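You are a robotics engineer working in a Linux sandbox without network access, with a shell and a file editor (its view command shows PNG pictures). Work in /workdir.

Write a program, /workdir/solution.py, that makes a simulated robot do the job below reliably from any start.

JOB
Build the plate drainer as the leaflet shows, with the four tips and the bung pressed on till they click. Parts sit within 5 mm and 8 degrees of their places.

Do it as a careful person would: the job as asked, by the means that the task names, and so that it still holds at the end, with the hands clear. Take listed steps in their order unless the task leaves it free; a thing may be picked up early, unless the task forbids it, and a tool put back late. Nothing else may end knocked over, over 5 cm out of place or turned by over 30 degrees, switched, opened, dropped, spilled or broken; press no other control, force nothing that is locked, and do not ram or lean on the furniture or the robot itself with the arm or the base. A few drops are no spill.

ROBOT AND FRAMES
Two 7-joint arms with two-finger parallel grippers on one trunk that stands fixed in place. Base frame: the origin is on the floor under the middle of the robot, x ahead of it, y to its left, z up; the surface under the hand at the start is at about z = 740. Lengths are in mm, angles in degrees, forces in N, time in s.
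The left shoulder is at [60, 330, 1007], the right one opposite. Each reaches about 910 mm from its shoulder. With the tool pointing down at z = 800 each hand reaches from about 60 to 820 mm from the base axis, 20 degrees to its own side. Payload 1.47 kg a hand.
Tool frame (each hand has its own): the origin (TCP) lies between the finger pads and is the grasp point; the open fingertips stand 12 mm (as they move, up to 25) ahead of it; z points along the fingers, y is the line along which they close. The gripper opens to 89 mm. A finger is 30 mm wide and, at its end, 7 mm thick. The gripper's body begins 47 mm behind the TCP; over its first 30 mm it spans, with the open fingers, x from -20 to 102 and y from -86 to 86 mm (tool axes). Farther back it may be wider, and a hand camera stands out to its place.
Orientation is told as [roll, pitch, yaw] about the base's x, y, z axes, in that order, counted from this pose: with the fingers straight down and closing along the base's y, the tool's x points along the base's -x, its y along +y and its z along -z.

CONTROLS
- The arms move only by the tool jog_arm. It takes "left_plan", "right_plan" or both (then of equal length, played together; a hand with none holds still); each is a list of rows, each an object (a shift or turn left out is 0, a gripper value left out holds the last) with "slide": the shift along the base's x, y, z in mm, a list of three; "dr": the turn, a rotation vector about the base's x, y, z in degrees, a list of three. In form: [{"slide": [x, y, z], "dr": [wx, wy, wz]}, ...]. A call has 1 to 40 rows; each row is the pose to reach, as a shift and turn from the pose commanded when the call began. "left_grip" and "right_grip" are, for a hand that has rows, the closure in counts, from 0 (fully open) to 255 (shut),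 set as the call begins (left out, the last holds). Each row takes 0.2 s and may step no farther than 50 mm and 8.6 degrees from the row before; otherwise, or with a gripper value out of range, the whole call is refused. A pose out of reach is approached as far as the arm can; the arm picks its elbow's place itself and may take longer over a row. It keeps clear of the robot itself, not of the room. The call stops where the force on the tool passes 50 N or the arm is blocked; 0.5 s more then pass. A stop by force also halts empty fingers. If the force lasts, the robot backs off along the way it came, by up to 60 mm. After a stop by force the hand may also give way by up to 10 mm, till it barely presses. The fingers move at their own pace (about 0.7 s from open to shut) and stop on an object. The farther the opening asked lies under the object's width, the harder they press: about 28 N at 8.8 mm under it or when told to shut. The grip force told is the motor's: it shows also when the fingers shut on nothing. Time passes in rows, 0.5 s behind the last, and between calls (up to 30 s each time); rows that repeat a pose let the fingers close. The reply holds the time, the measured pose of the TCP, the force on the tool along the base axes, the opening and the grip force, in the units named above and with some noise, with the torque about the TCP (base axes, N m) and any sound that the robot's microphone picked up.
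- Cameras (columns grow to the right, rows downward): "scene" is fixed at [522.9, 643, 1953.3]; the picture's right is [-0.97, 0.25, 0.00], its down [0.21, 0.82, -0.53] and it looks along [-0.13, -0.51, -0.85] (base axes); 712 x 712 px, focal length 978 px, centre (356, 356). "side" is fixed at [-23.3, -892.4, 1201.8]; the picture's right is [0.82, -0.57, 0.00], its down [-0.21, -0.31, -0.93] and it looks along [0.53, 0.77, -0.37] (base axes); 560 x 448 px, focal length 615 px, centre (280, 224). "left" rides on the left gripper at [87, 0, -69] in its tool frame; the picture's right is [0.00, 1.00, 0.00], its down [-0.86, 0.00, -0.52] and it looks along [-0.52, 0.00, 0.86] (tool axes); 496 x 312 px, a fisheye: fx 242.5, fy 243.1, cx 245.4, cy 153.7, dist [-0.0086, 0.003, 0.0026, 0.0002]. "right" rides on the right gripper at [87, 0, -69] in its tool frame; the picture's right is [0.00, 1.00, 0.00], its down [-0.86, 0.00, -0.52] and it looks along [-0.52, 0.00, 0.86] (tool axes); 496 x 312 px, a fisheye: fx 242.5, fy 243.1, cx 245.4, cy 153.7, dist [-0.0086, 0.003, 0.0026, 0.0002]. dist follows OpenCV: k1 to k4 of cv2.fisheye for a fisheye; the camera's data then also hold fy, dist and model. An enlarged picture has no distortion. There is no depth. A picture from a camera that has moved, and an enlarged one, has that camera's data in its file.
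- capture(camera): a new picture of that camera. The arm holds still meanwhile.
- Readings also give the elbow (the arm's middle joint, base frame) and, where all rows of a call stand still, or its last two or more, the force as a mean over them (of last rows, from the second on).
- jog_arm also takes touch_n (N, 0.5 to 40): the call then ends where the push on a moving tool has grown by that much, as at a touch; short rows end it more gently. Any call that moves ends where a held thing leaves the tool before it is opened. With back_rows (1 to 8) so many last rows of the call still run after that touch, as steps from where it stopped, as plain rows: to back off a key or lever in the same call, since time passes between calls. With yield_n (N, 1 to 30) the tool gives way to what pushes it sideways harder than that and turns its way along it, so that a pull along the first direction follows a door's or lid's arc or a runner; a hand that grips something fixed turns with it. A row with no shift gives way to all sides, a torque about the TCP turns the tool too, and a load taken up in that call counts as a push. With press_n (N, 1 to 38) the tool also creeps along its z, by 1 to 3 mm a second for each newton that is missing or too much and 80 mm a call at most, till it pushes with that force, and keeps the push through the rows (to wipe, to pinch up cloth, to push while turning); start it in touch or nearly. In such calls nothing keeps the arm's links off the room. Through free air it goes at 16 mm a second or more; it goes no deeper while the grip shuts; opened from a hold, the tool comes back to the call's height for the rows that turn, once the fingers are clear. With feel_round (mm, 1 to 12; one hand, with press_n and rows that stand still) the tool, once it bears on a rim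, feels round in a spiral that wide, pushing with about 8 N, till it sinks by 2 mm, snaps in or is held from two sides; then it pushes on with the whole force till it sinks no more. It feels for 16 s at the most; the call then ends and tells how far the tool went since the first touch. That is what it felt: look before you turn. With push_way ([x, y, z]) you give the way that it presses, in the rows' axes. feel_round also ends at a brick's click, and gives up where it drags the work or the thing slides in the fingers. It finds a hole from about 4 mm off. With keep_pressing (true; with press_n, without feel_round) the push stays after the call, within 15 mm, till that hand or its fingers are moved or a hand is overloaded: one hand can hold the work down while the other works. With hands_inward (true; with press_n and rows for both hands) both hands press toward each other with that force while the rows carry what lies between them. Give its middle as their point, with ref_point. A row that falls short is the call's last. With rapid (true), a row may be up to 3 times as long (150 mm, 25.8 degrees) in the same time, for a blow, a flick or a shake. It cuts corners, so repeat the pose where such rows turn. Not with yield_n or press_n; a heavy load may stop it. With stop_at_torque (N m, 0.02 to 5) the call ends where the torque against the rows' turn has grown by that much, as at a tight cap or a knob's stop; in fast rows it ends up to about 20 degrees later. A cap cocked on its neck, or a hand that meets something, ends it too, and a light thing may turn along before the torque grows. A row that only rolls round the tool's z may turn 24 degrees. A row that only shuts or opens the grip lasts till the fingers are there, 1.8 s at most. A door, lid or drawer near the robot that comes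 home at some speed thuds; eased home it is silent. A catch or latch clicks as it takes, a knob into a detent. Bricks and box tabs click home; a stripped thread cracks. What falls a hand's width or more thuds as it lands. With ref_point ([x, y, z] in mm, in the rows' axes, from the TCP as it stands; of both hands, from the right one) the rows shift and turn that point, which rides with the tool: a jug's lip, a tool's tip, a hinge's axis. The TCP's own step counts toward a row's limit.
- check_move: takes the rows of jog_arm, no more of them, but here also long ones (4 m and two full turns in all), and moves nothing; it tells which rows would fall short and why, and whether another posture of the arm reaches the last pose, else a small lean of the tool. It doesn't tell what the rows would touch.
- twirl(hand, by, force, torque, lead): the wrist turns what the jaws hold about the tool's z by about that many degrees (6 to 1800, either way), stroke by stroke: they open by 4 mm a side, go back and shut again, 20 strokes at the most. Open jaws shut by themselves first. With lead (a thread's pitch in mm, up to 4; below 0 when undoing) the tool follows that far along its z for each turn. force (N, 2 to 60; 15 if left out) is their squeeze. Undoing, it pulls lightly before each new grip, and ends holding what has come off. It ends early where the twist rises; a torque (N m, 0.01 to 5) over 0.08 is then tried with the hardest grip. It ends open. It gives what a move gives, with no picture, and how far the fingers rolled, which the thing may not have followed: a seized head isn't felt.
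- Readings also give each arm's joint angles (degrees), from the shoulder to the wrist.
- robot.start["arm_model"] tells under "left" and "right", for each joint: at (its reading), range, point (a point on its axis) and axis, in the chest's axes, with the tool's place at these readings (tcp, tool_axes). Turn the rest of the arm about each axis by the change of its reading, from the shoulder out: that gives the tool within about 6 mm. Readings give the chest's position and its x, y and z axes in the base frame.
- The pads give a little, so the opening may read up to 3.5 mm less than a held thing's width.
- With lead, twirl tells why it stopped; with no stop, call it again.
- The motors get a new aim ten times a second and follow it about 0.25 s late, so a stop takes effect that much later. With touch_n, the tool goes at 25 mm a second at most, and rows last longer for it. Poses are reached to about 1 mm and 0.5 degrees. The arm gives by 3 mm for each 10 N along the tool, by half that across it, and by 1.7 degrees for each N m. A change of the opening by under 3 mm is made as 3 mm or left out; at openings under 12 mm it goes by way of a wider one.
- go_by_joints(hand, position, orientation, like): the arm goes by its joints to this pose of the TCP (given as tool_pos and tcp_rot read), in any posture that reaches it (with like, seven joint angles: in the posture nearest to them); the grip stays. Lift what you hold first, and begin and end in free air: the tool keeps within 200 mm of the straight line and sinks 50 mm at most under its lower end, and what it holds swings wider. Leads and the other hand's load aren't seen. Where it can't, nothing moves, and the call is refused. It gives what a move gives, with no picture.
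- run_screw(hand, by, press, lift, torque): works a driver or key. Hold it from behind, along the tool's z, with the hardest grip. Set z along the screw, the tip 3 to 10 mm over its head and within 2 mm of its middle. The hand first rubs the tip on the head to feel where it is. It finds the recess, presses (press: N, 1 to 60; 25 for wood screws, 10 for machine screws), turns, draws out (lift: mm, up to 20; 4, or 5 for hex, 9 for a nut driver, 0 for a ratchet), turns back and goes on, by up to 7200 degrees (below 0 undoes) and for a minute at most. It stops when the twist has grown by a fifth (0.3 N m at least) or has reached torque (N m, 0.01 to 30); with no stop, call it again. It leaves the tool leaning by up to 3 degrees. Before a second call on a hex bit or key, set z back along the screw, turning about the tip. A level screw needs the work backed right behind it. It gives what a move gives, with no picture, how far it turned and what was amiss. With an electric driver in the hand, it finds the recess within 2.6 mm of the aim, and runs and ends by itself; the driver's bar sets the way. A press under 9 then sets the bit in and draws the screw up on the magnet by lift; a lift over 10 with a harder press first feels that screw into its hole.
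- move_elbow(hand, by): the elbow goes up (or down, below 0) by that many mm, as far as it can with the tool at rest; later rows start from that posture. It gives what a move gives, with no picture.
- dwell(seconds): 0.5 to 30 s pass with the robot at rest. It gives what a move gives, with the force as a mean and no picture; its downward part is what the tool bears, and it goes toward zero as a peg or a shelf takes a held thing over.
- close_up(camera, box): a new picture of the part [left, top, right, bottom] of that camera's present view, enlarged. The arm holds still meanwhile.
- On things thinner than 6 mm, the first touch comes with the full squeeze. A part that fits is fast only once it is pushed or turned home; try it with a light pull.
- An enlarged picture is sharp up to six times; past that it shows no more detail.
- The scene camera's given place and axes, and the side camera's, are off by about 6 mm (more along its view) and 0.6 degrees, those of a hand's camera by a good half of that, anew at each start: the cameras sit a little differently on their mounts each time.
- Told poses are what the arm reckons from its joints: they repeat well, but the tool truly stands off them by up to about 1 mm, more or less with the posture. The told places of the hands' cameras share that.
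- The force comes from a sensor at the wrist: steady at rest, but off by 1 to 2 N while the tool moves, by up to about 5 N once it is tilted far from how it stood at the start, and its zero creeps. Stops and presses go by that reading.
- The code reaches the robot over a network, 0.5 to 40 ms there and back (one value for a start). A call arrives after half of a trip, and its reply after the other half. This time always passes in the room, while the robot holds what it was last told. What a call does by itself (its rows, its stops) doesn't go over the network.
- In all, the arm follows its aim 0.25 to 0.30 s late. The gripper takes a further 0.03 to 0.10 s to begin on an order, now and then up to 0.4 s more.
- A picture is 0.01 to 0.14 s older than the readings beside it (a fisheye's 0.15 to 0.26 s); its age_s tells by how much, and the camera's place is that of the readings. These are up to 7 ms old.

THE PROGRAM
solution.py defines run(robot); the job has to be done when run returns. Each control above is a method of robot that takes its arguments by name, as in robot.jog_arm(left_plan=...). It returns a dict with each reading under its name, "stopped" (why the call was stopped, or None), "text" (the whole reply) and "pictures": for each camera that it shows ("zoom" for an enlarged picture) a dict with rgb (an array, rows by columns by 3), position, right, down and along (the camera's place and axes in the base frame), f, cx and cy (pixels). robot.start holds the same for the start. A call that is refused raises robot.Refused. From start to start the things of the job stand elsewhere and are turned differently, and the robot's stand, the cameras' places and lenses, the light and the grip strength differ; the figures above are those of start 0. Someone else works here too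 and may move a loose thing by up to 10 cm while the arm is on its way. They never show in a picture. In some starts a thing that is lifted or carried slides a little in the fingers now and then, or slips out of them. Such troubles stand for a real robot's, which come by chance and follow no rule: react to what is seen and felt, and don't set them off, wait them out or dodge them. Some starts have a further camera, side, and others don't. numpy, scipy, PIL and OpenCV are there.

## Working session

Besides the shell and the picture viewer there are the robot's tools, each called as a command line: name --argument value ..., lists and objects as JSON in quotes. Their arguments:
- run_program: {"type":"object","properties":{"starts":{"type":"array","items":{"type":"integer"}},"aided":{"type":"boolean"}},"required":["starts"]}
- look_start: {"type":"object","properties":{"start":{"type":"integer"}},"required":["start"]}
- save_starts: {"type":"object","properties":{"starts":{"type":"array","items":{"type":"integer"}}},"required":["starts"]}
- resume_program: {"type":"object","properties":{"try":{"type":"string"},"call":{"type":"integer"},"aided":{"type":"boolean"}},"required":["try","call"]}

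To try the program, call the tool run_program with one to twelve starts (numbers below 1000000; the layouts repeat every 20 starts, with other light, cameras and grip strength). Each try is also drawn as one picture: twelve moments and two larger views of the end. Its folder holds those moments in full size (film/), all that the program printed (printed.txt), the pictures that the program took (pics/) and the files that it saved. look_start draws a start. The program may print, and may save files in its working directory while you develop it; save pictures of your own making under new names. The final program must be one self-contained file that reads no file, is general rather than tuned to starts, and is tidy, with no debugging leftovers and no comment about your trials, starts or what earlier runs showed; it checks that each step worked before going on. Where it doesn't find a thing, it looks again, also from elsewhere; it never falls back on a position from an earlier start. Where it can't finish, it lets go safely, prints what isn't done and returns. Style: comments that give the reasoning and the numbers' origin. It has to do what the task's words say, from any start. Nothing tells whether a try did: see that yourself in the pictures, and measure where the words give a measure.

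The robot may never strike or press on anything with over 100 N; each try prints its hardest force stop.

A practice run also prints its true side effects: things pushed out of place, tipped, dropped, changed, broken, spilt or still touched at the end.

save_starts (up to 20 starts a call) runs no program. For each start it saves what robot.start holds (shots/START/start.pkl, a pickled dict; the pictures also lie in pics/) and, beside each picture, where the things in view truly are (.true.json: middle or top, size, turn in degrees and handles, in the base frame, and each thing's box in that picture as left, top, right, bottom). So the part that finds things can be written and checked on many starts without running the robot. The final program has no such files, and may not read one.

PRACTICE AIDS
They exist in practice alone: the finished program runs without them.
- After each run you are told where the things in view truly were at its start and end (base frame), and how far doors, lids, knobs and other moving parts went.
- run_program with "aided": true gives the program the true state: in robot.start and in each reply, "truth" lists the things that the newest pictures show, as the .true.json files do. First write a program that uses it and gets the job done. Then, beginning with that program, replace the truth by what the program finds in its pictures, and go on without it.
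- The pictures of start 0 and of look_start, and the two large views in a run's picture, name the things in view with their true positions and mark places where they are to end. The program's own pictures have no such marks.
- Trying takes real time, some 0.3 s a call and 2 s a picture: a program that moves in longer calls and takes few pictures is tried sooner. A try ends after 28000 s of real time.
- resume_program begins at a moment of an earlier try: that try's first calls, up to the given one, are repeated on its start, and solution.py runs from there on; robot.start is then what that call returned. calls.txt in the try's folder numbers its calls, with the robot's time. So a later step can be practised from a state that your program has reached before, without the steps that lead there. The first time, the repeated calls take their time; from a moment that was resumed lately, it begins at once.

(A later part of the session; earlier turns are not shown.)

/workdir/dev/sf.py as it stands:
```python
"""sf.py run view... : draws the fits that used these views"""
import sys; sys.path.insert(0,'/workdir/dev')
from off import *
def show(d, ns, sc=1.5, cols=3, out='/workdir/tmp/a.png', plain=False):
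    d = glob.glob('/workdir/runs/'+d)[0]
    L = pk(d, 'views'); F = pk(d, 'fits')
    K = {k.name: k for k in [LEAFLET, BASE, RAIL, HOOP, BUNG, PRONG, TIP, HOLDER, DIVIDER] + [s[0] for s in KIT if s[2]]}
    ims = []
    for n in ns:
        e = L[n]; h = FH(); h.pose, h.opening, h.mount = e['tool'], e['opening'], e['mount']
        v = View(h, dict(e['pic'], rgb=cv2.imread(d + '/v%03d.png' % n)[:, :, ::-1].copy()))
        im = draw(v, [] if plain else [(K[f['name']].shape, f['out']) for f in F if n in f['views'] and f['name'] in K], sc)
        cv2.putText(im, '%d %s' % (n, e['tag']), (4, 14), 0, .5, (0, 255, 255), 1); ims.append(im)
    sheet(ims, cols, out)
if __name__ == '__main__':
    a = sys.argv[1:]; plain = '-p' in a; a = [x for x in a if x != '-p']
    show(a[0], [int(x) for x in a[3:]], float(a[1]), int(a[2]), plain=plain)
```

```bash
cd /workdir; sed -n 285,560p runs/028_start36/log.txt | grep -v 'fallen\|^ *$' | cut -c1-200
```

```text
   LOWER touched True left 0.5 of 16.0
   l t341.2 n2 [475.0, 44.1, 785.7] hd-92 ln0 miss [0.0, 0.0, 0.0, 0.0, 0.0, -0.0] F [0.5, -0.3, -0.2] op 33.5 J[-81, -58, 105, 115, 65, 64, -98] P[428, 0, 36, -57]  
   l t342.8 n5 [474.7, 44.4, 815.7] hd-92 ln0 miss [-0.2, 0.3, -0.0, 0.0, 0.0, -0.0] F [0.2, 0.0, -0.2] op 33.5 J[-79, -56, 101, 115, 61, 67, -97] P[431, 0, 41, -57]  
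   l t344.4 n5 [474.6, 44.2, 909.3] hd-92 ln0 miss [0.1, 0.2, -0.3, 0.0, 0.0, -0.0] F [0.1, 0.1, -0.3] op 33.5 J[-75, -50, 90, 110, 53, 76, -93] P[453, 0, 55, -57]  
   look v059 left insert rail
     fit rail [59] sup 0.97 n 220 [-0.3, 0.1, 0.2, -0.0, -0.1, -0.1]
== plan hoop t=344
   snap 6
   plan left cost 2.9 lean 0 at [458.0, 281.0, 743.0] w 4.8 world lean 0  0.1s
== pick hoop t=344
   l t346.6 n7 [457.4, 281.5, 909.3] hd-90 ln0 miss [-0.5, 0.2, -0.3, 0.1, 0.1, -0.2] F [0.1, 0.0, -0.3] op 15.6 J[-77, -44, 74, 133, 46, 69, -118] P[356, 0, 51, -82]  
   look v060 left pick hoop
     fit hoop stand [60] sup 0.10 n 197 [-3.6, 0.6, -0.2, -0.0, 0.0, 0.5]
== find_again hoop stand t=347
== survey  t=347
   l t350.0 n13 [540.1, 330.0, 1030.2] hd0 ln31 miss [0.2, 0.0, -0.1, -0.1, -0.1, -0.4] F [0.5, -0.1, -0.7] op 88.4 J[-82, -59, 61, 132, 71, 65, -47] P[348, 0, 29, 0]  
   look v061 left survey 
   l t351.6 n5 [390.2, 379.8, 1029.6] hd0 ln10 miss [0.1, 0.2, 0.4, -0.2, 0.2, -0.1] F [0.1, 0.0, -0.4] op 88.4 J[-79, -61, 44, 137, 46, 87, -51] P[332, 2, 64, -10]  
   look v062 left survey 
   l t353.2 n5 [330.4, 499.6, 1029.9] hd30 ln0 miss [0.1, 0.5, 0.1, 0.1, -0.2, 0.2] F [0.3, -0.1, -0.3] op 88.4 J[-100, -53, 46, 132, 34, 90, -38] P[364, 0, 75, -2]  
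   r t355.4 n8 [540.4, -329.9, 1030.3] hd0 ln31 miss [0.5, -0.1, -0.1, 0.1, 0.2, -0.0] F [-0.6, 0.2, 0.2] op 88.4 J[-22, -21, 21, 138, 15, 30, -11] P[347, 0, 29, 0]  
   look v063 right survey 
   r t357.0 n5 [390.2, -379.4, 1029.7] hd0 ln10 miss [0.1, -0.6, 0.3, 0.0, 0.1, -0.1] F [-0.4, 0.1, 0.1] op 88.4 J[-24, -38, 11, 141, 10, 66, -18] P[332, 1, 64, 10]  
   look v064 right survey 
  search wood 27 [('1.44/0.56', [627, 264, 740, 0, 0, 123])]
!! TROUBLE in pick the hoop stand had been moved
PRINT Trying again: the hoop stand had been moved.
== plan hoop t=357
   snap 7
   plan left cost 3.0 lean 0 at [556.0, 218.0, 744.0] w 4.8 world lean 0  0.1s
== pick hoop t=357
   r t362.3 n5 [329.7, -500.5, 1030.3] hd-30 ln0 miss [-0.0, 0.6, -0.3, 0.1, 0.1, -0.0] F [0.2, 0.1, 0.1] op 88.4 J[-40, -31, 6, 135, 3, 76, -5] P[363, 0, 75, 2]  
   l t365.4 n12 [555.7, 218.3, 908.9] hd-57 ln0 miss [0.2, 0.0, 0.1, -0.1, -0.1, 0.0] F [0.4, -0.3, -0.3] op 15.1 J[-98, -43, 96, 110, 46, 71, -76] P[457, 0, 55, -44]  
   look v065 left pick hoop
     fit hoop stand [65] sup 0.63 n 195 [-0.1, 0.9, -0.0, -0.0, -0.0, -0.0]
   look v066 left pick hoop
     fit hoop [66] sup 0.09 n 103 [-0.0, -0.0, -0.0, 0.0, -0.0, -0.2]
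!! TROUBLE in pick the hoop is not where it was
PRINT Trying again: the hoop is not where it was.
== locate hoop t=365
   snap 8
   l t368.1 n9 [489.4, 185.6, 909.2] hd-120 ln0 miss [-0.3, 0.0, -0.2, -0.1, 0.2, 0.0] F [0.5, 0.0, -0.1] op 87.9 J[-77, -28, 88, 124, 33, 61, -126] P[406, 0, 53, -101]  
   look v067 left locate hoop
   l t371.1 n12 [595.3, 164.3, 908.7] hd-40 ln0 miss [-0.2, 0.3, 0.3, 0.3, -0.4, 0.0] F [0.3, -0.2, -0.1] op 87.9 J[-105, -50, 101, 96, 50, 76, -53] P[507, 0, 59, -22]  
   look v068 left locate hoop
   l t374.1 n12 [598.1, 268.6, 909.0] hd40 ln0 miss [0.1, 0.3, 0.0, 0.2, 0.3, -0.0] F [0.5, -0.2, 0.1] op 87.9 J[-111, -58, 91, 101, 59, 82, 10] P[488, 0, 57, 46]  
   look v069 left locate hoop
   l t377.0 n11 [491.9, 252.0, 909.1] hd120 ln0 miss [-0.0, -0.4, -0.1, -0.2, 0.2, -0.2] F [0.3, 0.1, -0.6] op 87.9 J[-90, -70, 75, 123, 65, 91, 83] P[392, 0, 52, 130]  
   look v070 left locate hoop
   guesses [('0.28', [411, 177, 781]), ('0.27', [411, 187, 781]), ('0.27', [749, 331, 787]), ('0.27', [410, 207, 780]), ('0.26', [410, 279, 780]), ('0.26', [411, 233, 785])]
   l t383.4 n4 [503.4, 270.1, 908.7] hd100 ln0 miss [0.7, 0.5, 0.3, 0.2, -0.2, 0.0] F [0.9, -0.3, -0.1] op 87.9 J[-93, -66, 77, 121, 63, 88, 62] P[400, 0, 52, 107]  
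   look v071 left locate hoop
   l t385.9 n9 [597.8, 268.2, 909.4] hd40 ln0 miss [-0.4, 0.4, -0.4, -0.2, -0.2, 0.1] F [0.3, 0.0, -0.4] op 87.9 J[-111, -58, 91, 101, 59, 83, 9] P[488, 0, 57, 46]  
   look v072 left locate hoop
   l t388.3 n9 [609.2, 176.5, 908.9] hd-20 ln0 miss [0.1, 0.4, 0.1, -0.1, -0.1, -0.2] F [0.6, -0.1, -0.3] op 87.9 J[-109, -53, 100, 93, 53, 79, -36] P[516, 0, 60, -4]  
   look v073 left locate hoop
   l t391.3 n12 [544.1, 152.9, 909.1] hd-100 ln0 miss [-0.2, 0.3, -0.1, 0.0, -0.1, 0.1] F [0.5, 0.0, -0.5] op 87.9 J[-94, -37, 102, 109, 39, 67, -107] P[464, 0, 55, -79]  
   look v074 left locate hoop
   l t393.2 n6 [469.6, 249.8, 908.6] hd-140 ln0 miss [0.1, 0.3, 0.4, 0.1, 0.3, 0.2] F [-0.2, -0.2, -0.2] op 87.9 J[-67, -22, 74, 132, 26, 57, -149] P[372, 0, 52, -129]  
   look v075 left locate hoop
   guesses [('0.26', [759, 337, 785]), ('0.26', [745, 349, 778]), ('0.25', [737, 338, 785]), ('0.24', [748, 414, 751]), ('0.24', [718, 423, 750]), ('0.23', [708, 423, 755])]
   l t400.2 n4 [434.3, 167.5, 908.5] hd-120 ln0 miss [-0.1, 0.1, 0.5, 0.1, 0.2, -0.2] F [0.2, -0.1, -0.1] op 87.9 J[-58, -33, 74, 133, 37, 62, -125] P[363, 0, 51, -96]  
   look v076 left locate hoop
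   l t403.0 n11 [541.0, 146.6, 909.1] hd-40 ln0 miss [0.1, -0.2, -0.1, -0.2, -0.1, -0.1] F [0.6, -0.4, -0.1] op 87.9 J[-91, -49, 93, 108, 51, 75, -53] P[464, 0, 55, -19]  
   look v077 left locate hoop
   l t405.9 n11 [542.9, 251.0, 909.3] hd40 ln0 miss [0.1, -0.1, -0.3, -0.1, -0.0, 0.2] F [0.5, -0.1, -0.1] op 87.9 J[-98, -59, 84, 113, 59, 82, 8] P[439, 0, 54, 49]  
   look v078 left locate hoop
   l t408.9 n12 [437.6, 234.4, 909.5] hd120 ln0 miss [-0.1, 0.3, -0.5, 0.1, 0.1, -0.0] F [0.6, -0.4, 0.2] op 87.9 J[-80, -75, 70, 132, 65, 94, 84] P[348, 0, 52, 134]  
   look v079 left locate hoop
   guesses [('0.28', [401, 201, 782]), ('0.28', [401, 233, 783]), ('0.28', [401, 181, 782]), ('0.28', [401, 215, 783]), ('0.27', [596, 11, 800]), ('0.27', [576, 396, 804])]
   l t415.9 n6 [637.6, 235.0, 909.4] hd120 ln0 miss [0.5, 0.6, -0.4, 0.2, 0.1, -0.0] F [0.4, -0.4, -0.1] op 87.9 J[-117, -70, 86, 88, 70, 93, 93] P[531, 0, 61, 129]  
   look v080 left locate hoop
   l t419.4 n14 [747.6, 282.6, 911.8] hd20 ln15 miss [0.3, 0.3, 0.6, -0.1, -0.1, 0.1] F [0.7, -0.2, -0.2] op 87.9 J[-130, -68, 97, 75, 68, 74, -4] P[571, 8, 50, 29]  
   look v081 left locate hoop
   l t422.5 n12 [745.9, 113.6, 911.8] hd-20 ln15 miss [0.0, 0.4, 0.5, 0.1, -0.2, -0.2] F [0.5, -0.5, -0.4] op 87.9 J[-126, -66, 104, 65, 70, 74, -29] P[595, 0, 52, -2]  
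   look v082 left locate hoop
   l t426.0 n14 [634.0, 167.2, 909.2] hd-120 ln0 miss [0.4, 0.2, -0.2, -0.2, 0.2, 0.1] F [0.5, -0.4, 0.1] op 87.9 J[-115, -53, 105, 86, 51, 80, -133] P[542, 0, 62, -104]  
   look v083 left locate hoop
   guesses [('0.30', [813, 291, 803]), ('0.30', [837, 280, 792]), ('0.30', [811, 292, 789]), ('0.30', [823, 281, 809]), ('0.29', [826, 291, 794]), ('0.28', [854, 292, 785])]
   l t432.6 n8 [434.3, 367.6, 908.9] hd-120 ln0 miss [-0.1, 0.2, 0.1, -0.1, -0.2, 0.1] F [0.7, 0.1, 0.1] op 87.9 J[-83, -45, 69, 138, 45, 68, -161] P[335, 0, 51, -125]  
   look v084 left locate hoop
   l t435.7 n12 [540.4, 346.3, 909.3] hd-40 ln0 miss [-0.1, 0.4, -0.3, 0.3, 0.1, -0.1] F [0.5, 0.1, 0.0] op 87.9 J[-107, -57, 84, 115, 58, 80, -82] P[430, 0, 53, -41]  
   look v085 left locate hoop
   l t438.5 n11 [543.3, 450.8, 908.9] hd40 ln0 miss [0.2, 0.3, 0.1, -0.0, -0.2, -0.1] F [0.6, -0.3, 0.0] op 87.9 J[-124, -66, 82, 110, 65, 88, -16] P[448, 0, 55, 25]  
   look v086 left locate hoop
   l t441.3 n11 [437.2, 434.2, 908.8] hd120 ln0 miss [-0.0, -0.2, 0.2, -0.3, -0.1, 0.1] F [0.8, -0.4, -0.3] op 87.9 J[-111, -78, 69, 132, 67, 97, 53] P[347, 0, 51, 104]  
   look v087 left locate hoop
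   guesses [('0.53', [670, 405, 742]), ('0.42', [690, 404, 741]), ('0.42', [652, 407, 744]), ('0.39', [668, 386, 775]), ('0.39', [687, 385, 777]), ('0.38', [709, 407, 744])]
   l t447.1 n5 [589.6, 392.8, 908.9] hd140 ln0 miss [-0.0, 0.3, 0.1, 0.0, 0.1, -0.1] F [0.7, -0.1, 0.1] op 87.9 J[-125, -78, 77, 101, 75, 99, 90] P[481, 0, 57, 133]  
   look v088 left locate hoop
   l t450.5 n14 [727.6, 470.7, 912.6] hd40 ln15 miss [0.3, -0.2, -0.3, 0.3, 0.1, 0.2] F [0.8, -0.2, 0.3] op 87.9 J[-144, -75, 87, 76, 77, 80, -2] P[567, 10, 51, 35]  
   look v089 left locate hoop
   l t454.0 n14 [664.6, 333.0, 908.0] hd-60 ln0 miss [0.3, -0.1, 1.0, -0.0, 0.1, 0.1] F [0.5, -0.3, 0.1] op 87.9 J[-131, -67, 91, 82, 67, 91, -94] P[548, 0, 63, -60]  
   look v090 left locate hoop
   l t456.0 n4 [673.5, 343.7, 909.3] hd-80 ln0 miss [-0.3, -0.4, -0.3, -0.0, 0.1, 0.1] F [0.9, -0.3, -0.6] op 87.9 J[-134, -65, 94, 80, 65, 90, -113] P[558, 0, 64, -81]  
   look v091 left locate hoop
   l t460.0 n17 [693.5, 456.8, 909.4] hd40 ln0 miss [-0.0, -0.0, -0.4, -0.3, 0.0, -0.0] F [0.3, -0.3, -0.5] op 87.9 J[-151, -71, 90, 68, 73, 96, 0] P[588, 0, 68, 28]  
   look v092 left locate hoop
   l t463.5 n14 [571.1, 392.2, 909.6] hd140 ln0 miss [-0.0, 0.1, -0.6, 0.2, -0.0, -0.2] F [0.4, 0.1, -0.2] op 87.9 J[-123, -79, 75, 105, 75, 100, 88] P[464, 0, 56, 133]  
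   look v093 left locate hoop
   l t466.7 n10 [409.4, 22.7, 908.8] hd100 ln0 miss [-0.9, -1.0, 0.2, 0.0, -0.3, 0.1] F [0.3, -0.5, -0.2] op 87.9 J[-69, -87, 69, 116, 78, 107, 91] P[415, 0, 52, 141]  
   look v094 left locate hoop
   l t469.2 n9 [543.5, 51.1, 909.2] hd40 ln0 miss [0.6, 0.2, -0.2, 0.1, -0.1, -0.2] F [0.1, -0.2, -0.2] op 87.9 J[-93, -79, 77, 95, 77, 101, 29] P[505, 0, 59, 70]  
   look v095 left locate hoop
   l t472.2 n12 [541.1, -53.6, 908.8] hd-40 ln0 miss [0.4, -0.1, 0.2, 0.0, -0.1, 0.2] F [0.4, -0.2, -0.1] op 87.9 J[-95, -75, 83, 78, 76, 98, -35] P[560, 0, 64, -1]  
   look v096 left locate hoop
   l t475.0 n11 [433.5, -32.3, 909.0] hd-120 ln0 miss [0.2, 0.9, 0.0, 0.2, 0.2, -0.1] F [0.3, -0.1, -0.1] op 87.9 J[-71, -72, 80, 105, 70, 94, -118] P[467, 0, 55, -75]  
   look v097 left locate hoop
   guesses [('0.26', [401, -50, 781]), ('0.26', [401, -87, 781]), ('0.25', [401, 38, 782]), ('0.25', [401, 48, 782]), ('0.25', [401, 10, 780]), ('0.25', [401, -24, 782])]
   l t483.3 n11 [634.4, 367.9, 909.2] hd-120 ln0 miss [-0.4, 0.2, -0.2, -0.1, 0.0, -0.1] F [0.6, -0.3, 0.4] op 87.9 J[-128, -65, 90, 91, 65, 89, -159] P[521, 0, 60, -123]  
   look v098 left locate hoop
   l t486.8 n14 [746.1, 314.2, 912.5] hd-20 ln15 miss [0.2, -0.2, -0.2, 0.0, 0.2, -0.1] F [0.2, -0.5, -0.2] op 87.9 J[-135, -70, 92, 76, 82, 82, -52] P[565, 6, 48, -23]  
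   look v099 left locate hoop
   l t488.8 n6 [746.7, 483.0, 911.9] hd20 ln15 miss [-0.3, -0.3, 0.3, 0.1, 0.0, 0.1] F [0.4, -0.1, -0.3] op 87.9 J[-150, -74, 89, 71, 81, 81, -22] P[580, 2, 50, 9]  
   look v100 left locate hoop
   l t492.2 n14 [637.5, 434.2, 909.2] hd120 ln0 miss [-0.2, 0.1, -0.2, -0.2, -0.1, 0.1] F [0.3, -0.3, -0.2] op 87.9 J[-137, -75, 81, 87, 76, 98, 72] P[531, 0, 61, 109]  
   look v101 left locate hoop
   guesses [('0.48', [668, 409, 744]), ('0.35', [655, 431, 777]), ('0.35', [700, 421, 744]), ('0.35', [661, 409, 752]), ('0.34', [813, 312, 770]), ('0.34', [842, 311, 772])]
   l t497.8 n4 [588.3, 395.3, 908.8] hd140 ln0 miss [-0.9, -0.2, 0.2, -0.1, 0.1, 0.0] F [0.7, -0.4, -0.4] op 87.9 J[-125, -78, 77, 101, 75, 100, 89] P[480, 0, 56, 133]  
   look v102 left locate hoop
   l t501.2 n14 [726.2, 473.7, 912.3] hd40 ln15 miss [0.2, 0.2, 0.0, 0.0, -0.3, -0.0] F [0.2, 0.1, -0.3] op 87.9 J[-145, -76, 87, 76, 77, 81, -2] P[567, 9, 51, 34]  
   look v103 left locate hoop
   l t504.6 n14 [663.0, 336.7, 908.9] hd-60 ln0 miss [0.1, -0.2, 0.1, -0.1, -0.2, -0.0] F [0.2, -0.1, -0.3] op 87.9 J[-131, -67, 91, 83, 67, 91, -94] P[548, 0, 63, -60]  
   look v104 left locate hoop
== plan hoop t=505
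   snap 9
   plan left cost 7.3 lean 89 at [718.0, 427.0, 743.0] w 4.8 world lean 0 HANDOVER 0.4s
== pick hoop t=505
   l t508.8 n13 [329.5, 499.9, 1029.8] hd30 ln0 miss [-0.5, -0.2, 0.2, 0.2, 0.1, -0.2] F [0.5, -0.7, -0.3] op 87.9 J[-119, -71, 48, 130, 47, 105, -52] P[362, 0, 75, -1]  
   CALL go_by_joints [-119.3, -71.4, 48.6, 130.4, 47.5, 105.4, -52.7] t: 511.3 | left_tool_pos: [329.9, 500.3, 1029.7] | left_tcp_rot: [0.1, -0.2, -150.1] | left_ft_force: [-0.1, -0.4, -0.2] | left_to
   l t514.7 n10 [673.6, 454.7, 909.5] hd21 ln1 miss [0.0, -0.2, -0.5, 0.2, 0.3, 0.1] F [0.4, -0.1, -0.3] op 15.6 J[-17, 33, 8, 80, -5, 66, 12] P[569, 0, 65, 9]  
   look v105 left pick hoop
     fit hoop [105] sup 0.51 n 171 [-0.3, 0.0, -0.2, 0.2, -0.1, 0.3]
   l t519.3 n5 [672.7, 455.0, 822.1] hd21 ln1 miss [-0.8, -0.4, -21.3, 0.1, 0.4, -0.0] F [-0.1, -0.5, -1.7] op 15.6 J[-17, 38, 7, 87, -6, 54, 12] P[550, 0, 53, 9] {'touch_n': 6} ['stopped in row 4 (le
!! TROUBLE in pick the left hand did not arrive (stopped in row 4 (left hand): the force on the tool changed by as much as was asked; the commanded pose now lies on the row's line, as far along as the
PRINT Trying again: the left hand did not arrive (stopped in row 4 (left hand): the force on the tool changed by as much as was asked; the commanded pose now lies on the row's line, as far along as th
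== plan hoop t=519
   snap 10
   plan left cost 8.8 lean 89 at [718.0, 427.0, 743.0] w 4.8 world lean 0 HANDOVER 0.5s
== pick hoop t=519
   l t522.0 n4 [674.3, 454.0, 911.4] hd21 ln0 miss [1.2, 1.5, -2.2, 0.2, -0.3, 0.0] F [0.1, 0.1, 0.0] op 15.6 J[-16, 33, 7, 80, -5, 66, 12] P[570, 0, 66, 9]  
   l t523.0 n2 [693.7, 462.7, 908.4] hd20 ln0 miss [-0.5, -0.2, 0.6, -0.1, -0.0, -0.0] F [0.2, 0.3, -0.6] op 15.6 J[-16, 38, 7, 72, -4, 69, 11] P[590, 0, 69, 8]  
   look v106 left pick hoop
     fit hoop [106] sup 0.58 n 162 [-0.1, -0.6, -0.5, 0.0, 0.3, -0.3]
   l t526.3 n5 [693.6, 463.7, 852.8] hd21 ln0 miss [-0.5, -1.4, -52.2, -0.1, 0.4, 0.3] F [0.4, -0.2, -0.6] op 15.6 J[-16, 41, 6, 77, -5, 61, 11] P[577, 0, 61, 8] {'touch_n': 6} ['stopped in row 3 (lef
!! TROUBLE in pick the left hand did not arrive (stopped in row 3 (left hand): the force on the tool changed by as much as was asked; the commanded pose now lies on the row's line, as far along as the
PRINT Trying again: the left hand did not arrive (stopped in row 3 (left hand): the force on the tool changed by as much as was asked; the commanded pose now lies on the row's line, as far along as th
== plan hoop t=526
   snap 11
   plan left cost 13.5 lean 82 at [719.0, 427.0, 742.0] w 4.8 world lean 8 HANDOVER 0.6s
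== pick hoop t=526
   l t528.1 n3 [694.0, 463.3, 910.8] hd21 ln0 miss [0.2, 0.5, -1.7, -0.2, -0.4, -0.2] F [0.2, -0.1, -0.2] op 15.6 J[-16, 38, 6, 71, -4, 69, 11] P[591, 0, 69, 8]  
   l t529.4 n3 [727.5, 384.7, 910.5] hd21 ln7 miss [0.2, 0.8, 0.4, -0.0, -0.3, -0.1] F [0.0, -0.2, -0.1] op 15.6 J[-8, 37, 6, 75, -7, 60, 20] P[582, 2, 60, 18]  
   look v107 left pick hoop
     fit hoop [107] sup 0.60 n 151 [0.9, -0.1, -0.1, -0.1, -0.3, -0.1]
   l t534.8 n5 [727.5, 383.8, 799.3] hd21 ln7 miss [0.0, 0.5, 0.2, -0.1, -0.2, -0.4] F [0.3, -0.5, -0.4] op 15.6 J[-7, 45, 5, 81, -8, 46, 21] P[565, 3, 46, 19] {'touch_n': 6} 
   look v108 left pick hoop
     fit hoop [108] sup 0.68 n 122 [0.6, -0.2, -0.1, 0.0, -0.2, -0.1]
   l t536.5 n3 [727.2, 384.0, 779.2] hd20 ln7 miss [-0.1, -0.7, -0.0, -0.2, -0.3, -0.2] F [0.4, -0.1, -0.3] op 15.6 J[-7, 46, 5, 81, -8, 44, 21] P[565, 3, 44, 18] {'touch_n': 6} 
   l t538.3 n6 [728.2, 383.5, 766.9] hd20 ln7 miss [1.0, 0.3, -2.2, 0.1, -0.1, 0.4] F [0.2, 0.3, 1.0] op 15.6 J[-7, 48, 4, 81, -9, 43, 21] P[565, 4, 43, 18] {'touch_n': 3} ['stopped in row 6 (left han
   l t539.3 n2 [728.2, 383.4, 766.9] hd20 ln7 miss [-0.0, 0.1, 0.2, 0.0, 0.1, -0.0] F [0.5, 0.2, 0.7] op 15.6 J[-7, 48, 4, 81, -9, 43, 21] P[565, 4, 42, 18]  
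   l t540.4 n2 [728.2, 383.4, 766.8] hd20 ln7 miss [-0.0, 0.0, 0.2, 0.0, 0.0, -0.0] F [0.6, 0.1, 0.0] op 4.7 J[-7, 48, 4, 81, -9, 43, 21] P[565, 4, 42, 18]  
   l t542.0 n5 [728.0, 383.3, 779.1] hd20 ln7 miss [-0.2, 0.0, -0.2, -0.0, 0.0, -0.0] F [0.4, -0.1, -0.8] op 4.7 J[-7, 47, 4, 81, -8, 44, 21] P[565, 4, 44, 18]  
== hand_over hoop t=542
   l t547.2 n21 [468.4, 268.2, 793.0] hd52 ln15 miss [-0.8, 0.4, -0.3, 0.1, -0.0, -0.0] F [0.4, -0.4, -0.8] op 4.7 J[-5, 12, 8, 132, 14, 44, 44] P[378, 16, 45, 42]  
   l t551.8 n20 [431.3, 46.6, 918.8] hd90 ln41 miss [0.0, 0.3, -0.5, -0.1, 0.1, -0.1] F [0.3, -0.3, -0.9] op 4.7 J[1, -4, 22, 138, 60, 45, 70] P[349, 58, 43, 72]  
   r t554.4 n10 [389.6, -132.3, 1085.9] hd0 ln41 miss [-0.0, -0.6, -0.0, 0.1, 0.1, 0.1] F [0.4, -0.4, 0.3] op 16.1 J[-12, -29, 16, 132, 50, 80, -9] P[371, 42, 72, 3]  
   r t556.2 n6 [389.7, -73.3, 1017.3] hd0 ln41 miss [0.1, -0.0, -0.1, -0.0, -0.1, -0.2] F [0.4, -0.3, 0.1] op 16.1 J[-8, -25, 25, 139, 57, 65, -11] P[338, 47, 56, 4]  
   look v109 left hand_over hoop
   look v110 right hand_over hoop
     fit hoop [109, 110] sup 0.81 n 177 [0.5, -0.9, 0.2, -6.5, 0.9, 0.8]
   r t557.5 n3 [385.9, -69.3, 1001.8] hd6 ln42 miss [0.2, 0.1, 0.2, -0.3, -0.1, -0.2] F [0.2, -0.2, 0.1] op 16.1 J[-6, -26, 25, 142, 60, 61, -19] P[321, 50, 51, 12]  
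   look v111 left hand_over hoop
   look v112 right hand_over hoop
     fit hoop [111, 112] sup 0.82 n 168 [0.1, -0.1, -0.2, -0.2, 0.0, -0.0]
   r t558.6 n2 [385.8, -64.1, 995.4] hd6 ln42 miss [-0.2, 0.3, 0.4, 0.2, -0.0, -0.1] F [0.4, -0.3, 0.2] op 16.1 J[-6, -25, 26, 143, 61, 59, -20] P[319, 51, 49, 13]  
   r t560.2 n5 [386.4, -51.3, 981.5] hd6 ln42 miss [-0.1, 0.2, -0.2, 0.2, -0.0, -0.1] F [0.2, -0.4, 0.0] op 16.1 J[-5, -23, 28, 143, 63, 56, -21] P[318, 53, 46, 14] {'touch_n': 4} 
   r t561.4 n2 [386.5, -51.4, 981.5] hd6 ln42 miss [0.0, 0.2, -0.1, 0.1, 0.1, 0.0] F [0.3, -0.5, 0.1] op 4.7 J[-5, -23, 28, 143, 63, 56, -21] P[317, 53, 46, 14]  
   l t562.6 n2 [431.4, 46.5, 918.8] hd90 ln41 miss [-0.1, 0.3, -0.2, -0.0, 0.1, -0.0] F [0.2, -0.2, -0.2] op 16.1 J[1, -4, 22, 138, 60, 45, 70] P[349, 58, 43, 72]  
   l t564.9 n9 [430.6, 125.0, 1009.2] hd90 ln41 miss [0.2, -0.6, 0.2, 0.0, -0.1, 0.1] F [0.4, -0.1, -0.7] op 16.1 J[-7, -17, 15, 135, 51, 65, 74] P[361, 46, 61, 77]  
   l t567.7 n11 [329.6, 500.6, 1030.3] hd30 ln0 miss [-0.0, -0.7, -0.3, -0.1, -0.1, 0.2] F [0.6, -0.1, -0.3] op 16.1 J[-18, -32, -11, 135, -5, 76, 3] P[363, 0, 75, -2]  
== insert hoop t=568
   r t572.5 n18 [514.5, -31.9, 905.3] hd-2 ln0 miss [0.3, 0.5, 0.2, -0.0, 0.1, 0.2] F [-0.4, -0.2, 0.2] op 4.7 J[11, 18, 24, 105, -9, 57, 41] P[489, 0, 57, -35]  
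   look v113 right insert hoop
     fit base [113] sup 0.88 n 647 [1.9, -0.9, 0.3, -0.0, -0.1, 0.0]
   look v114 right insert hoop
     fit rail [114] sup 0.96 n 166 [0.2, -0.2, -0.0, 0.1, -0.0, 0.0]
     fit rail [114] sup 0.94 n 173 [0.2, 0.4, -0.1, 0.1, -0.0, -0.1]
     fit hoop [114] sup 0.74 n 81 [-0.0, -0.0, 0.0, -0.0, -0.0, -0.0]
     fit hoop [114] sup 0.88 n 77 [-3.2, -0.0, -0.3, -0.1, -5.0, 0.0]
   r t574.1 n2 [512.6, -33.0, 898.9] hd-2 ln0 miss [-0.0, -0.5, -0.2, 0.1, 0.0, 0.0] F [-0.2, -0.1, 0.1] op 4.7 J[11, 18, 24, 106, -9, 56, 41] P[485, 0, 55, -35]  
   look v115 right insert hoop
     fit rail [115] sup 0.98 n 97 [-0.3, -0.1, -0.0, 0.0, -0.0, -0.0]
   LEG [-1.8   0.15  0.  ]
   r t575.3 n2 [514.6, -33.2, 901.4] hd-2 ln0 miss [-0.2, -0.3, 0.3, 0.1, 0.1, 0.2] F [-0.5, -0.2, 0.0] op 4.7 J[11, 18, 24, 105, -9, 57, 41] P[487, 0, 56, -35]  
   r t576.6 n4 [514.6, -33.2, 892.3] hd-2 ln0 miss [-0.2, -0.3, 0.4, 0.1, 0.1, 0.2] F [-0.3, -0.3, 0.1] op 4.7 J[11, 19, 23, 106, -9, 55, 41] P[484, 0, 55, -35] {'touch_n': 3} 
   r t578.6 n12 [515.0, -33.4, 885.3] hd-2 ln0 miss [0.2, -0.1, -20.6, -0.4, 0.0, -0.3] F [-0.4, -0.1, 0.3] op 4.7 J[12, 20, 23, 106, -10, 55, 41] P[484, 0, 54, -35] {'touch_n': 3} ['stopped in row 7 
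   LOWER touched True left 17.6 of 22.0
   r t580.8 n8 [514.9, -33.7, 864.3] hd-2 ln0 miss [0.1, 0.2, 0.4, 0.1, 0.0, 0.2] F [-0.1, 0.0, 0.4] op 4.7 J[12, 21, 23, 108, -10, 52, 42] P[478, 0, 51, -35] {'touch_n': 6} 
   LOWER touched False left -3.4 of 22.0
   r t582.0 n2 [514.9, -33.8, 864.3] hd-2 ln0 miss [0.0, 0.2, 0.2, 0.0, 0.0, 0.1] F [-0.1, -0.2, 0.5] op 16.1 J[12, 21, 23, 108, -10, 52, 42] P[478, 0, 51, -35]  
   r t583.5 n5 [514.0, -33.9, 894.7] hd-2 ln0 miss [-0.9, 0.2, -0.3, 0.0, 0.0, 0.0] F [-0.2, 0.0, 0.0] op 16.1 J[11, 19, 23, 106, -9, 56, 41] P[484, 0, 55, -35]  
   r t584.5 n2 [514.6, -33.5, 909.6] hd-2 ln0 miss [0.2, -0.3, -0.6, 0.0, 0.0, 0.0] F [-0.4, -0.1, 0.1] op 16.1 J[11, 18, 23, 105, -8, 58, 41] P[489, 0, 57, -35]  
   look v116 right insert hoop
     fit hoop [116] sup 0.76 n 112 [0.0, 0.4, -0.0, -2.0, 0.2, -0.2]
== plan hoop t=584
```

View /workdir/runs/028_start36/film.png

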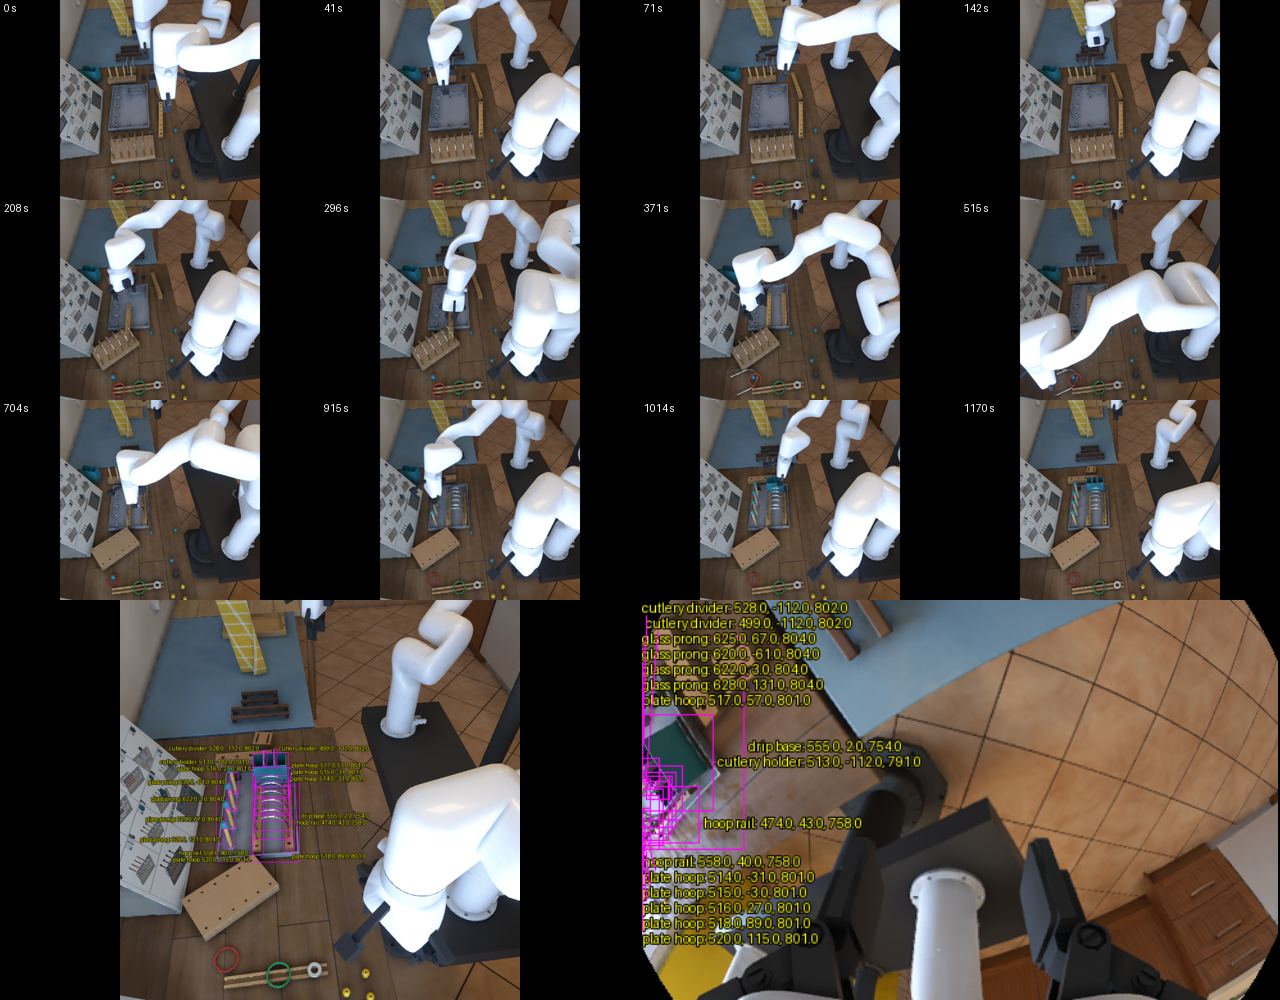

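```bash
cd /workdir; python3 dev/sf.py 028_start36 0.85 3 54 59 60 61 62 65 66 67 69; ls runs/028_start36/film; sed -n 255,287p runs/028_start36/log.txt | cut -c1-190
```

```text
00_0s.png
01_41s.png
02_71s.png
03_142s.png
04_208s.png
05_296s.png
06_371s.png
07_515s.png
08_704s.png
09_915s.png
10_1014s.png
11_1170s.png
   r t314.4 n5 [557.3, 39.3, 814.3] hd88 ln0 miss [-0.2, -0.6, -0.4, 0.0, -0.0, -0.0] F [0.1, 0.1, -0.1] op 33.5 J[9, 44, 35, 87, -28, 57, -34] P[545, 0, 52, 51]  
   r t316.0 n5 [557.1, 39.3, 908.8] hd88 ln0 miss [-0.1, -0.5, 0.2, 0.0, -0.0, -0.0] F [0.1, 0.2, 0.0] op 33.5 J[9, 37, 38, 82, -23, 68, -37] P[562, 0, 64, 51]  
   look v053 right insert rail
     fit rail [53] sup 0.97 n 220 [-0.1, 0.1, -0.2, -0.0, 0.0, 0.1]
== plan rail t=316
   snap 5
   plan left cost 3.4 lean 0 at [387.0, -140.0, 739.0] w 22 world lean 0  0.1s
== pick rail t=316
   r t320.0 n16 [330.3, -500.3, 1030.4] hd-30 ln0 miss [0.4, 0.1, -0.4, -0.0, 0.1, 0.2] F [0.2, 0.3, 0.1] op 33.5 J[-41, -31, 7, 135, 4, 76, -6] P[363, 0, 75, 2]  
   l t323.8 n16 [386.6, -140.3, 908.5] hd-83 ln0 miss [0.3, 0.0, 0.5, -0.2, 0.1, -0.0] F [1.0, 0.2, -0.5] op 33.5 J[-69, -56, 98, 93, 56, 81, -60] P[518, 0, 60, -27]  
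   look v054 left pick rail
     fit rail [54] sup 0.98 n 220 [0.6, -1.6, 0.1, 0.0, 0.1, 0.2]
   l t325.4 n5 [388.2, -139.1, 817.0] hd-83 ln0 miss [0.0, -0.2, -0.5, 0.1, -0.1, 0.2] F [0.2, -0.3, -0.1] op 33.5 J[-70, -61, 105, 98, 62, 72, -63] P[499, 0, 47, -27]  
   look v055 left pick rail
     fit rail [55] sup 0.98 n 211 [-0.1, 0.8, 0.3, 0.0, 0.1, -0.1]
   l t326.7 n3 [386.7, -139.0, 796.5] hd-83 ln0 miss [-0.3, 0.5, 0.3, 0.1, -0.1, 0.1] F [0.2, -0.2, -0.1] op 33.5 J[-70, -64, 106, 98, 65, 71, -64] P[496, 0, 44, -27]  
   l t328.5 n6 [386.9, -139.5, 778.5] hd-83 ln0 miss [0.2, 0.4, 0.3, 0.1, -0.1, 0.1] F [0.3, -0.3, -0.3] op 33.5 J[-71, -65, 108, 98, 66, 69, -64] P[496, 0, 42, -27] {'touch_n': 4} 
   l t329.7 n2 [387.2, -139.6, 778.9] hd-83 ln0 miss [0.2, -0.1, -0.2, 0.1, -0.0, -0.1] F [0.2, 0.0, -0.4] op 22.1 J[-71, -65, 108, 98, 66, 69, -64] P[496, 0, 42, -27]  
== insert rail t=330
   l t334.1 n17 [474.0, 42.8, 817.9] hd-92 ln0 miss [0.2, -0.1, -0.3, 0.1, 0.1, -0.2] F [0.1, -0.3, -1.1] op 22.1 J[-78, -56, 100, 115, 62, 67, -97] P[431, 0, 41, -57]  
   look v056 left insert rail
     fit base [56] sup 0.81 n 300 [-1.8, 1.1, 0.2, 0.1, -0.0, -0.1]
   look v057 left insert rail
   look v058 left insert rail
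     fit base [56, 57, 58] sup 0.81 n 440 [0.0, -0.1, 0.2, 0.1, 0.0, 0.1]
     fit rail [57, 58] sup 0.94 n 208 [-0.5, 0.0, -0.0, 0.0, 0.0, -0.1]
     fit rail [57, 58] sup 0.94 n 208 [-0.5, 0.0, -0.0, 0.0, 0.0, -0.1]
   l t335.8 n2 [475.6, 45.0, 813.3] hd-92 ln0 miss [-0.7, -0.6, -0.1, -0.4, 0.1, 0.2] F [0.2, -0.3, -0.8] op 22.1 J[-79, -56, 101, 114, 62, 67, -97] P[432, 0, 41, -58]  
   l t337.4 n5 [475.3, 44.0, 804.2] hd-92 ln0 miss [0.3, -0.3, -0.0, 0.0, 0.1, 0.2] F [0.4, -0.4, -0.8] op 22.1 J[-79, -57, 102, 115, 63, 66, -98] P[430, 0, 39, -57] {'touch_n': 3} 
   l t340.1 n11 [475.0, 44.1, 785.7] hd-92 ln0 miss [0.3, 0.0, -3.5, 0.0, 0.1, 0.2] F [0.3, -0.3, -0.2] op 22.1 J[-81, -58, 105, 115, 65, 64, -98] P[428, 0, 36, -57] {'touch_n': 3} ['stopped
   LOWER touched True left 0.5 of 16.0
   l t341.2 n2 [475.0, 44.1, 785.7] hd-92 ln0 miss [0.0, 0.0, 0.0, 0.0, 0.0, -0.0] F [0.5, -0.3, -0.2] op 33.5 J[-81, -58, 105, 115, 65, 64, -98] P[428, 0, 36, -57]  
   l t342.8 n5 [474.7, 44.4, 815.7] hd-92 ln0 miss [-0.2, 0.3, -0.0, 0.0, 0.0, -0.0] F [0.2, 0.0, -0.2] op 33.5 J[-79, -56, 101, 115, 61, 67, -97] P[431, 0, 41, -57]  
```

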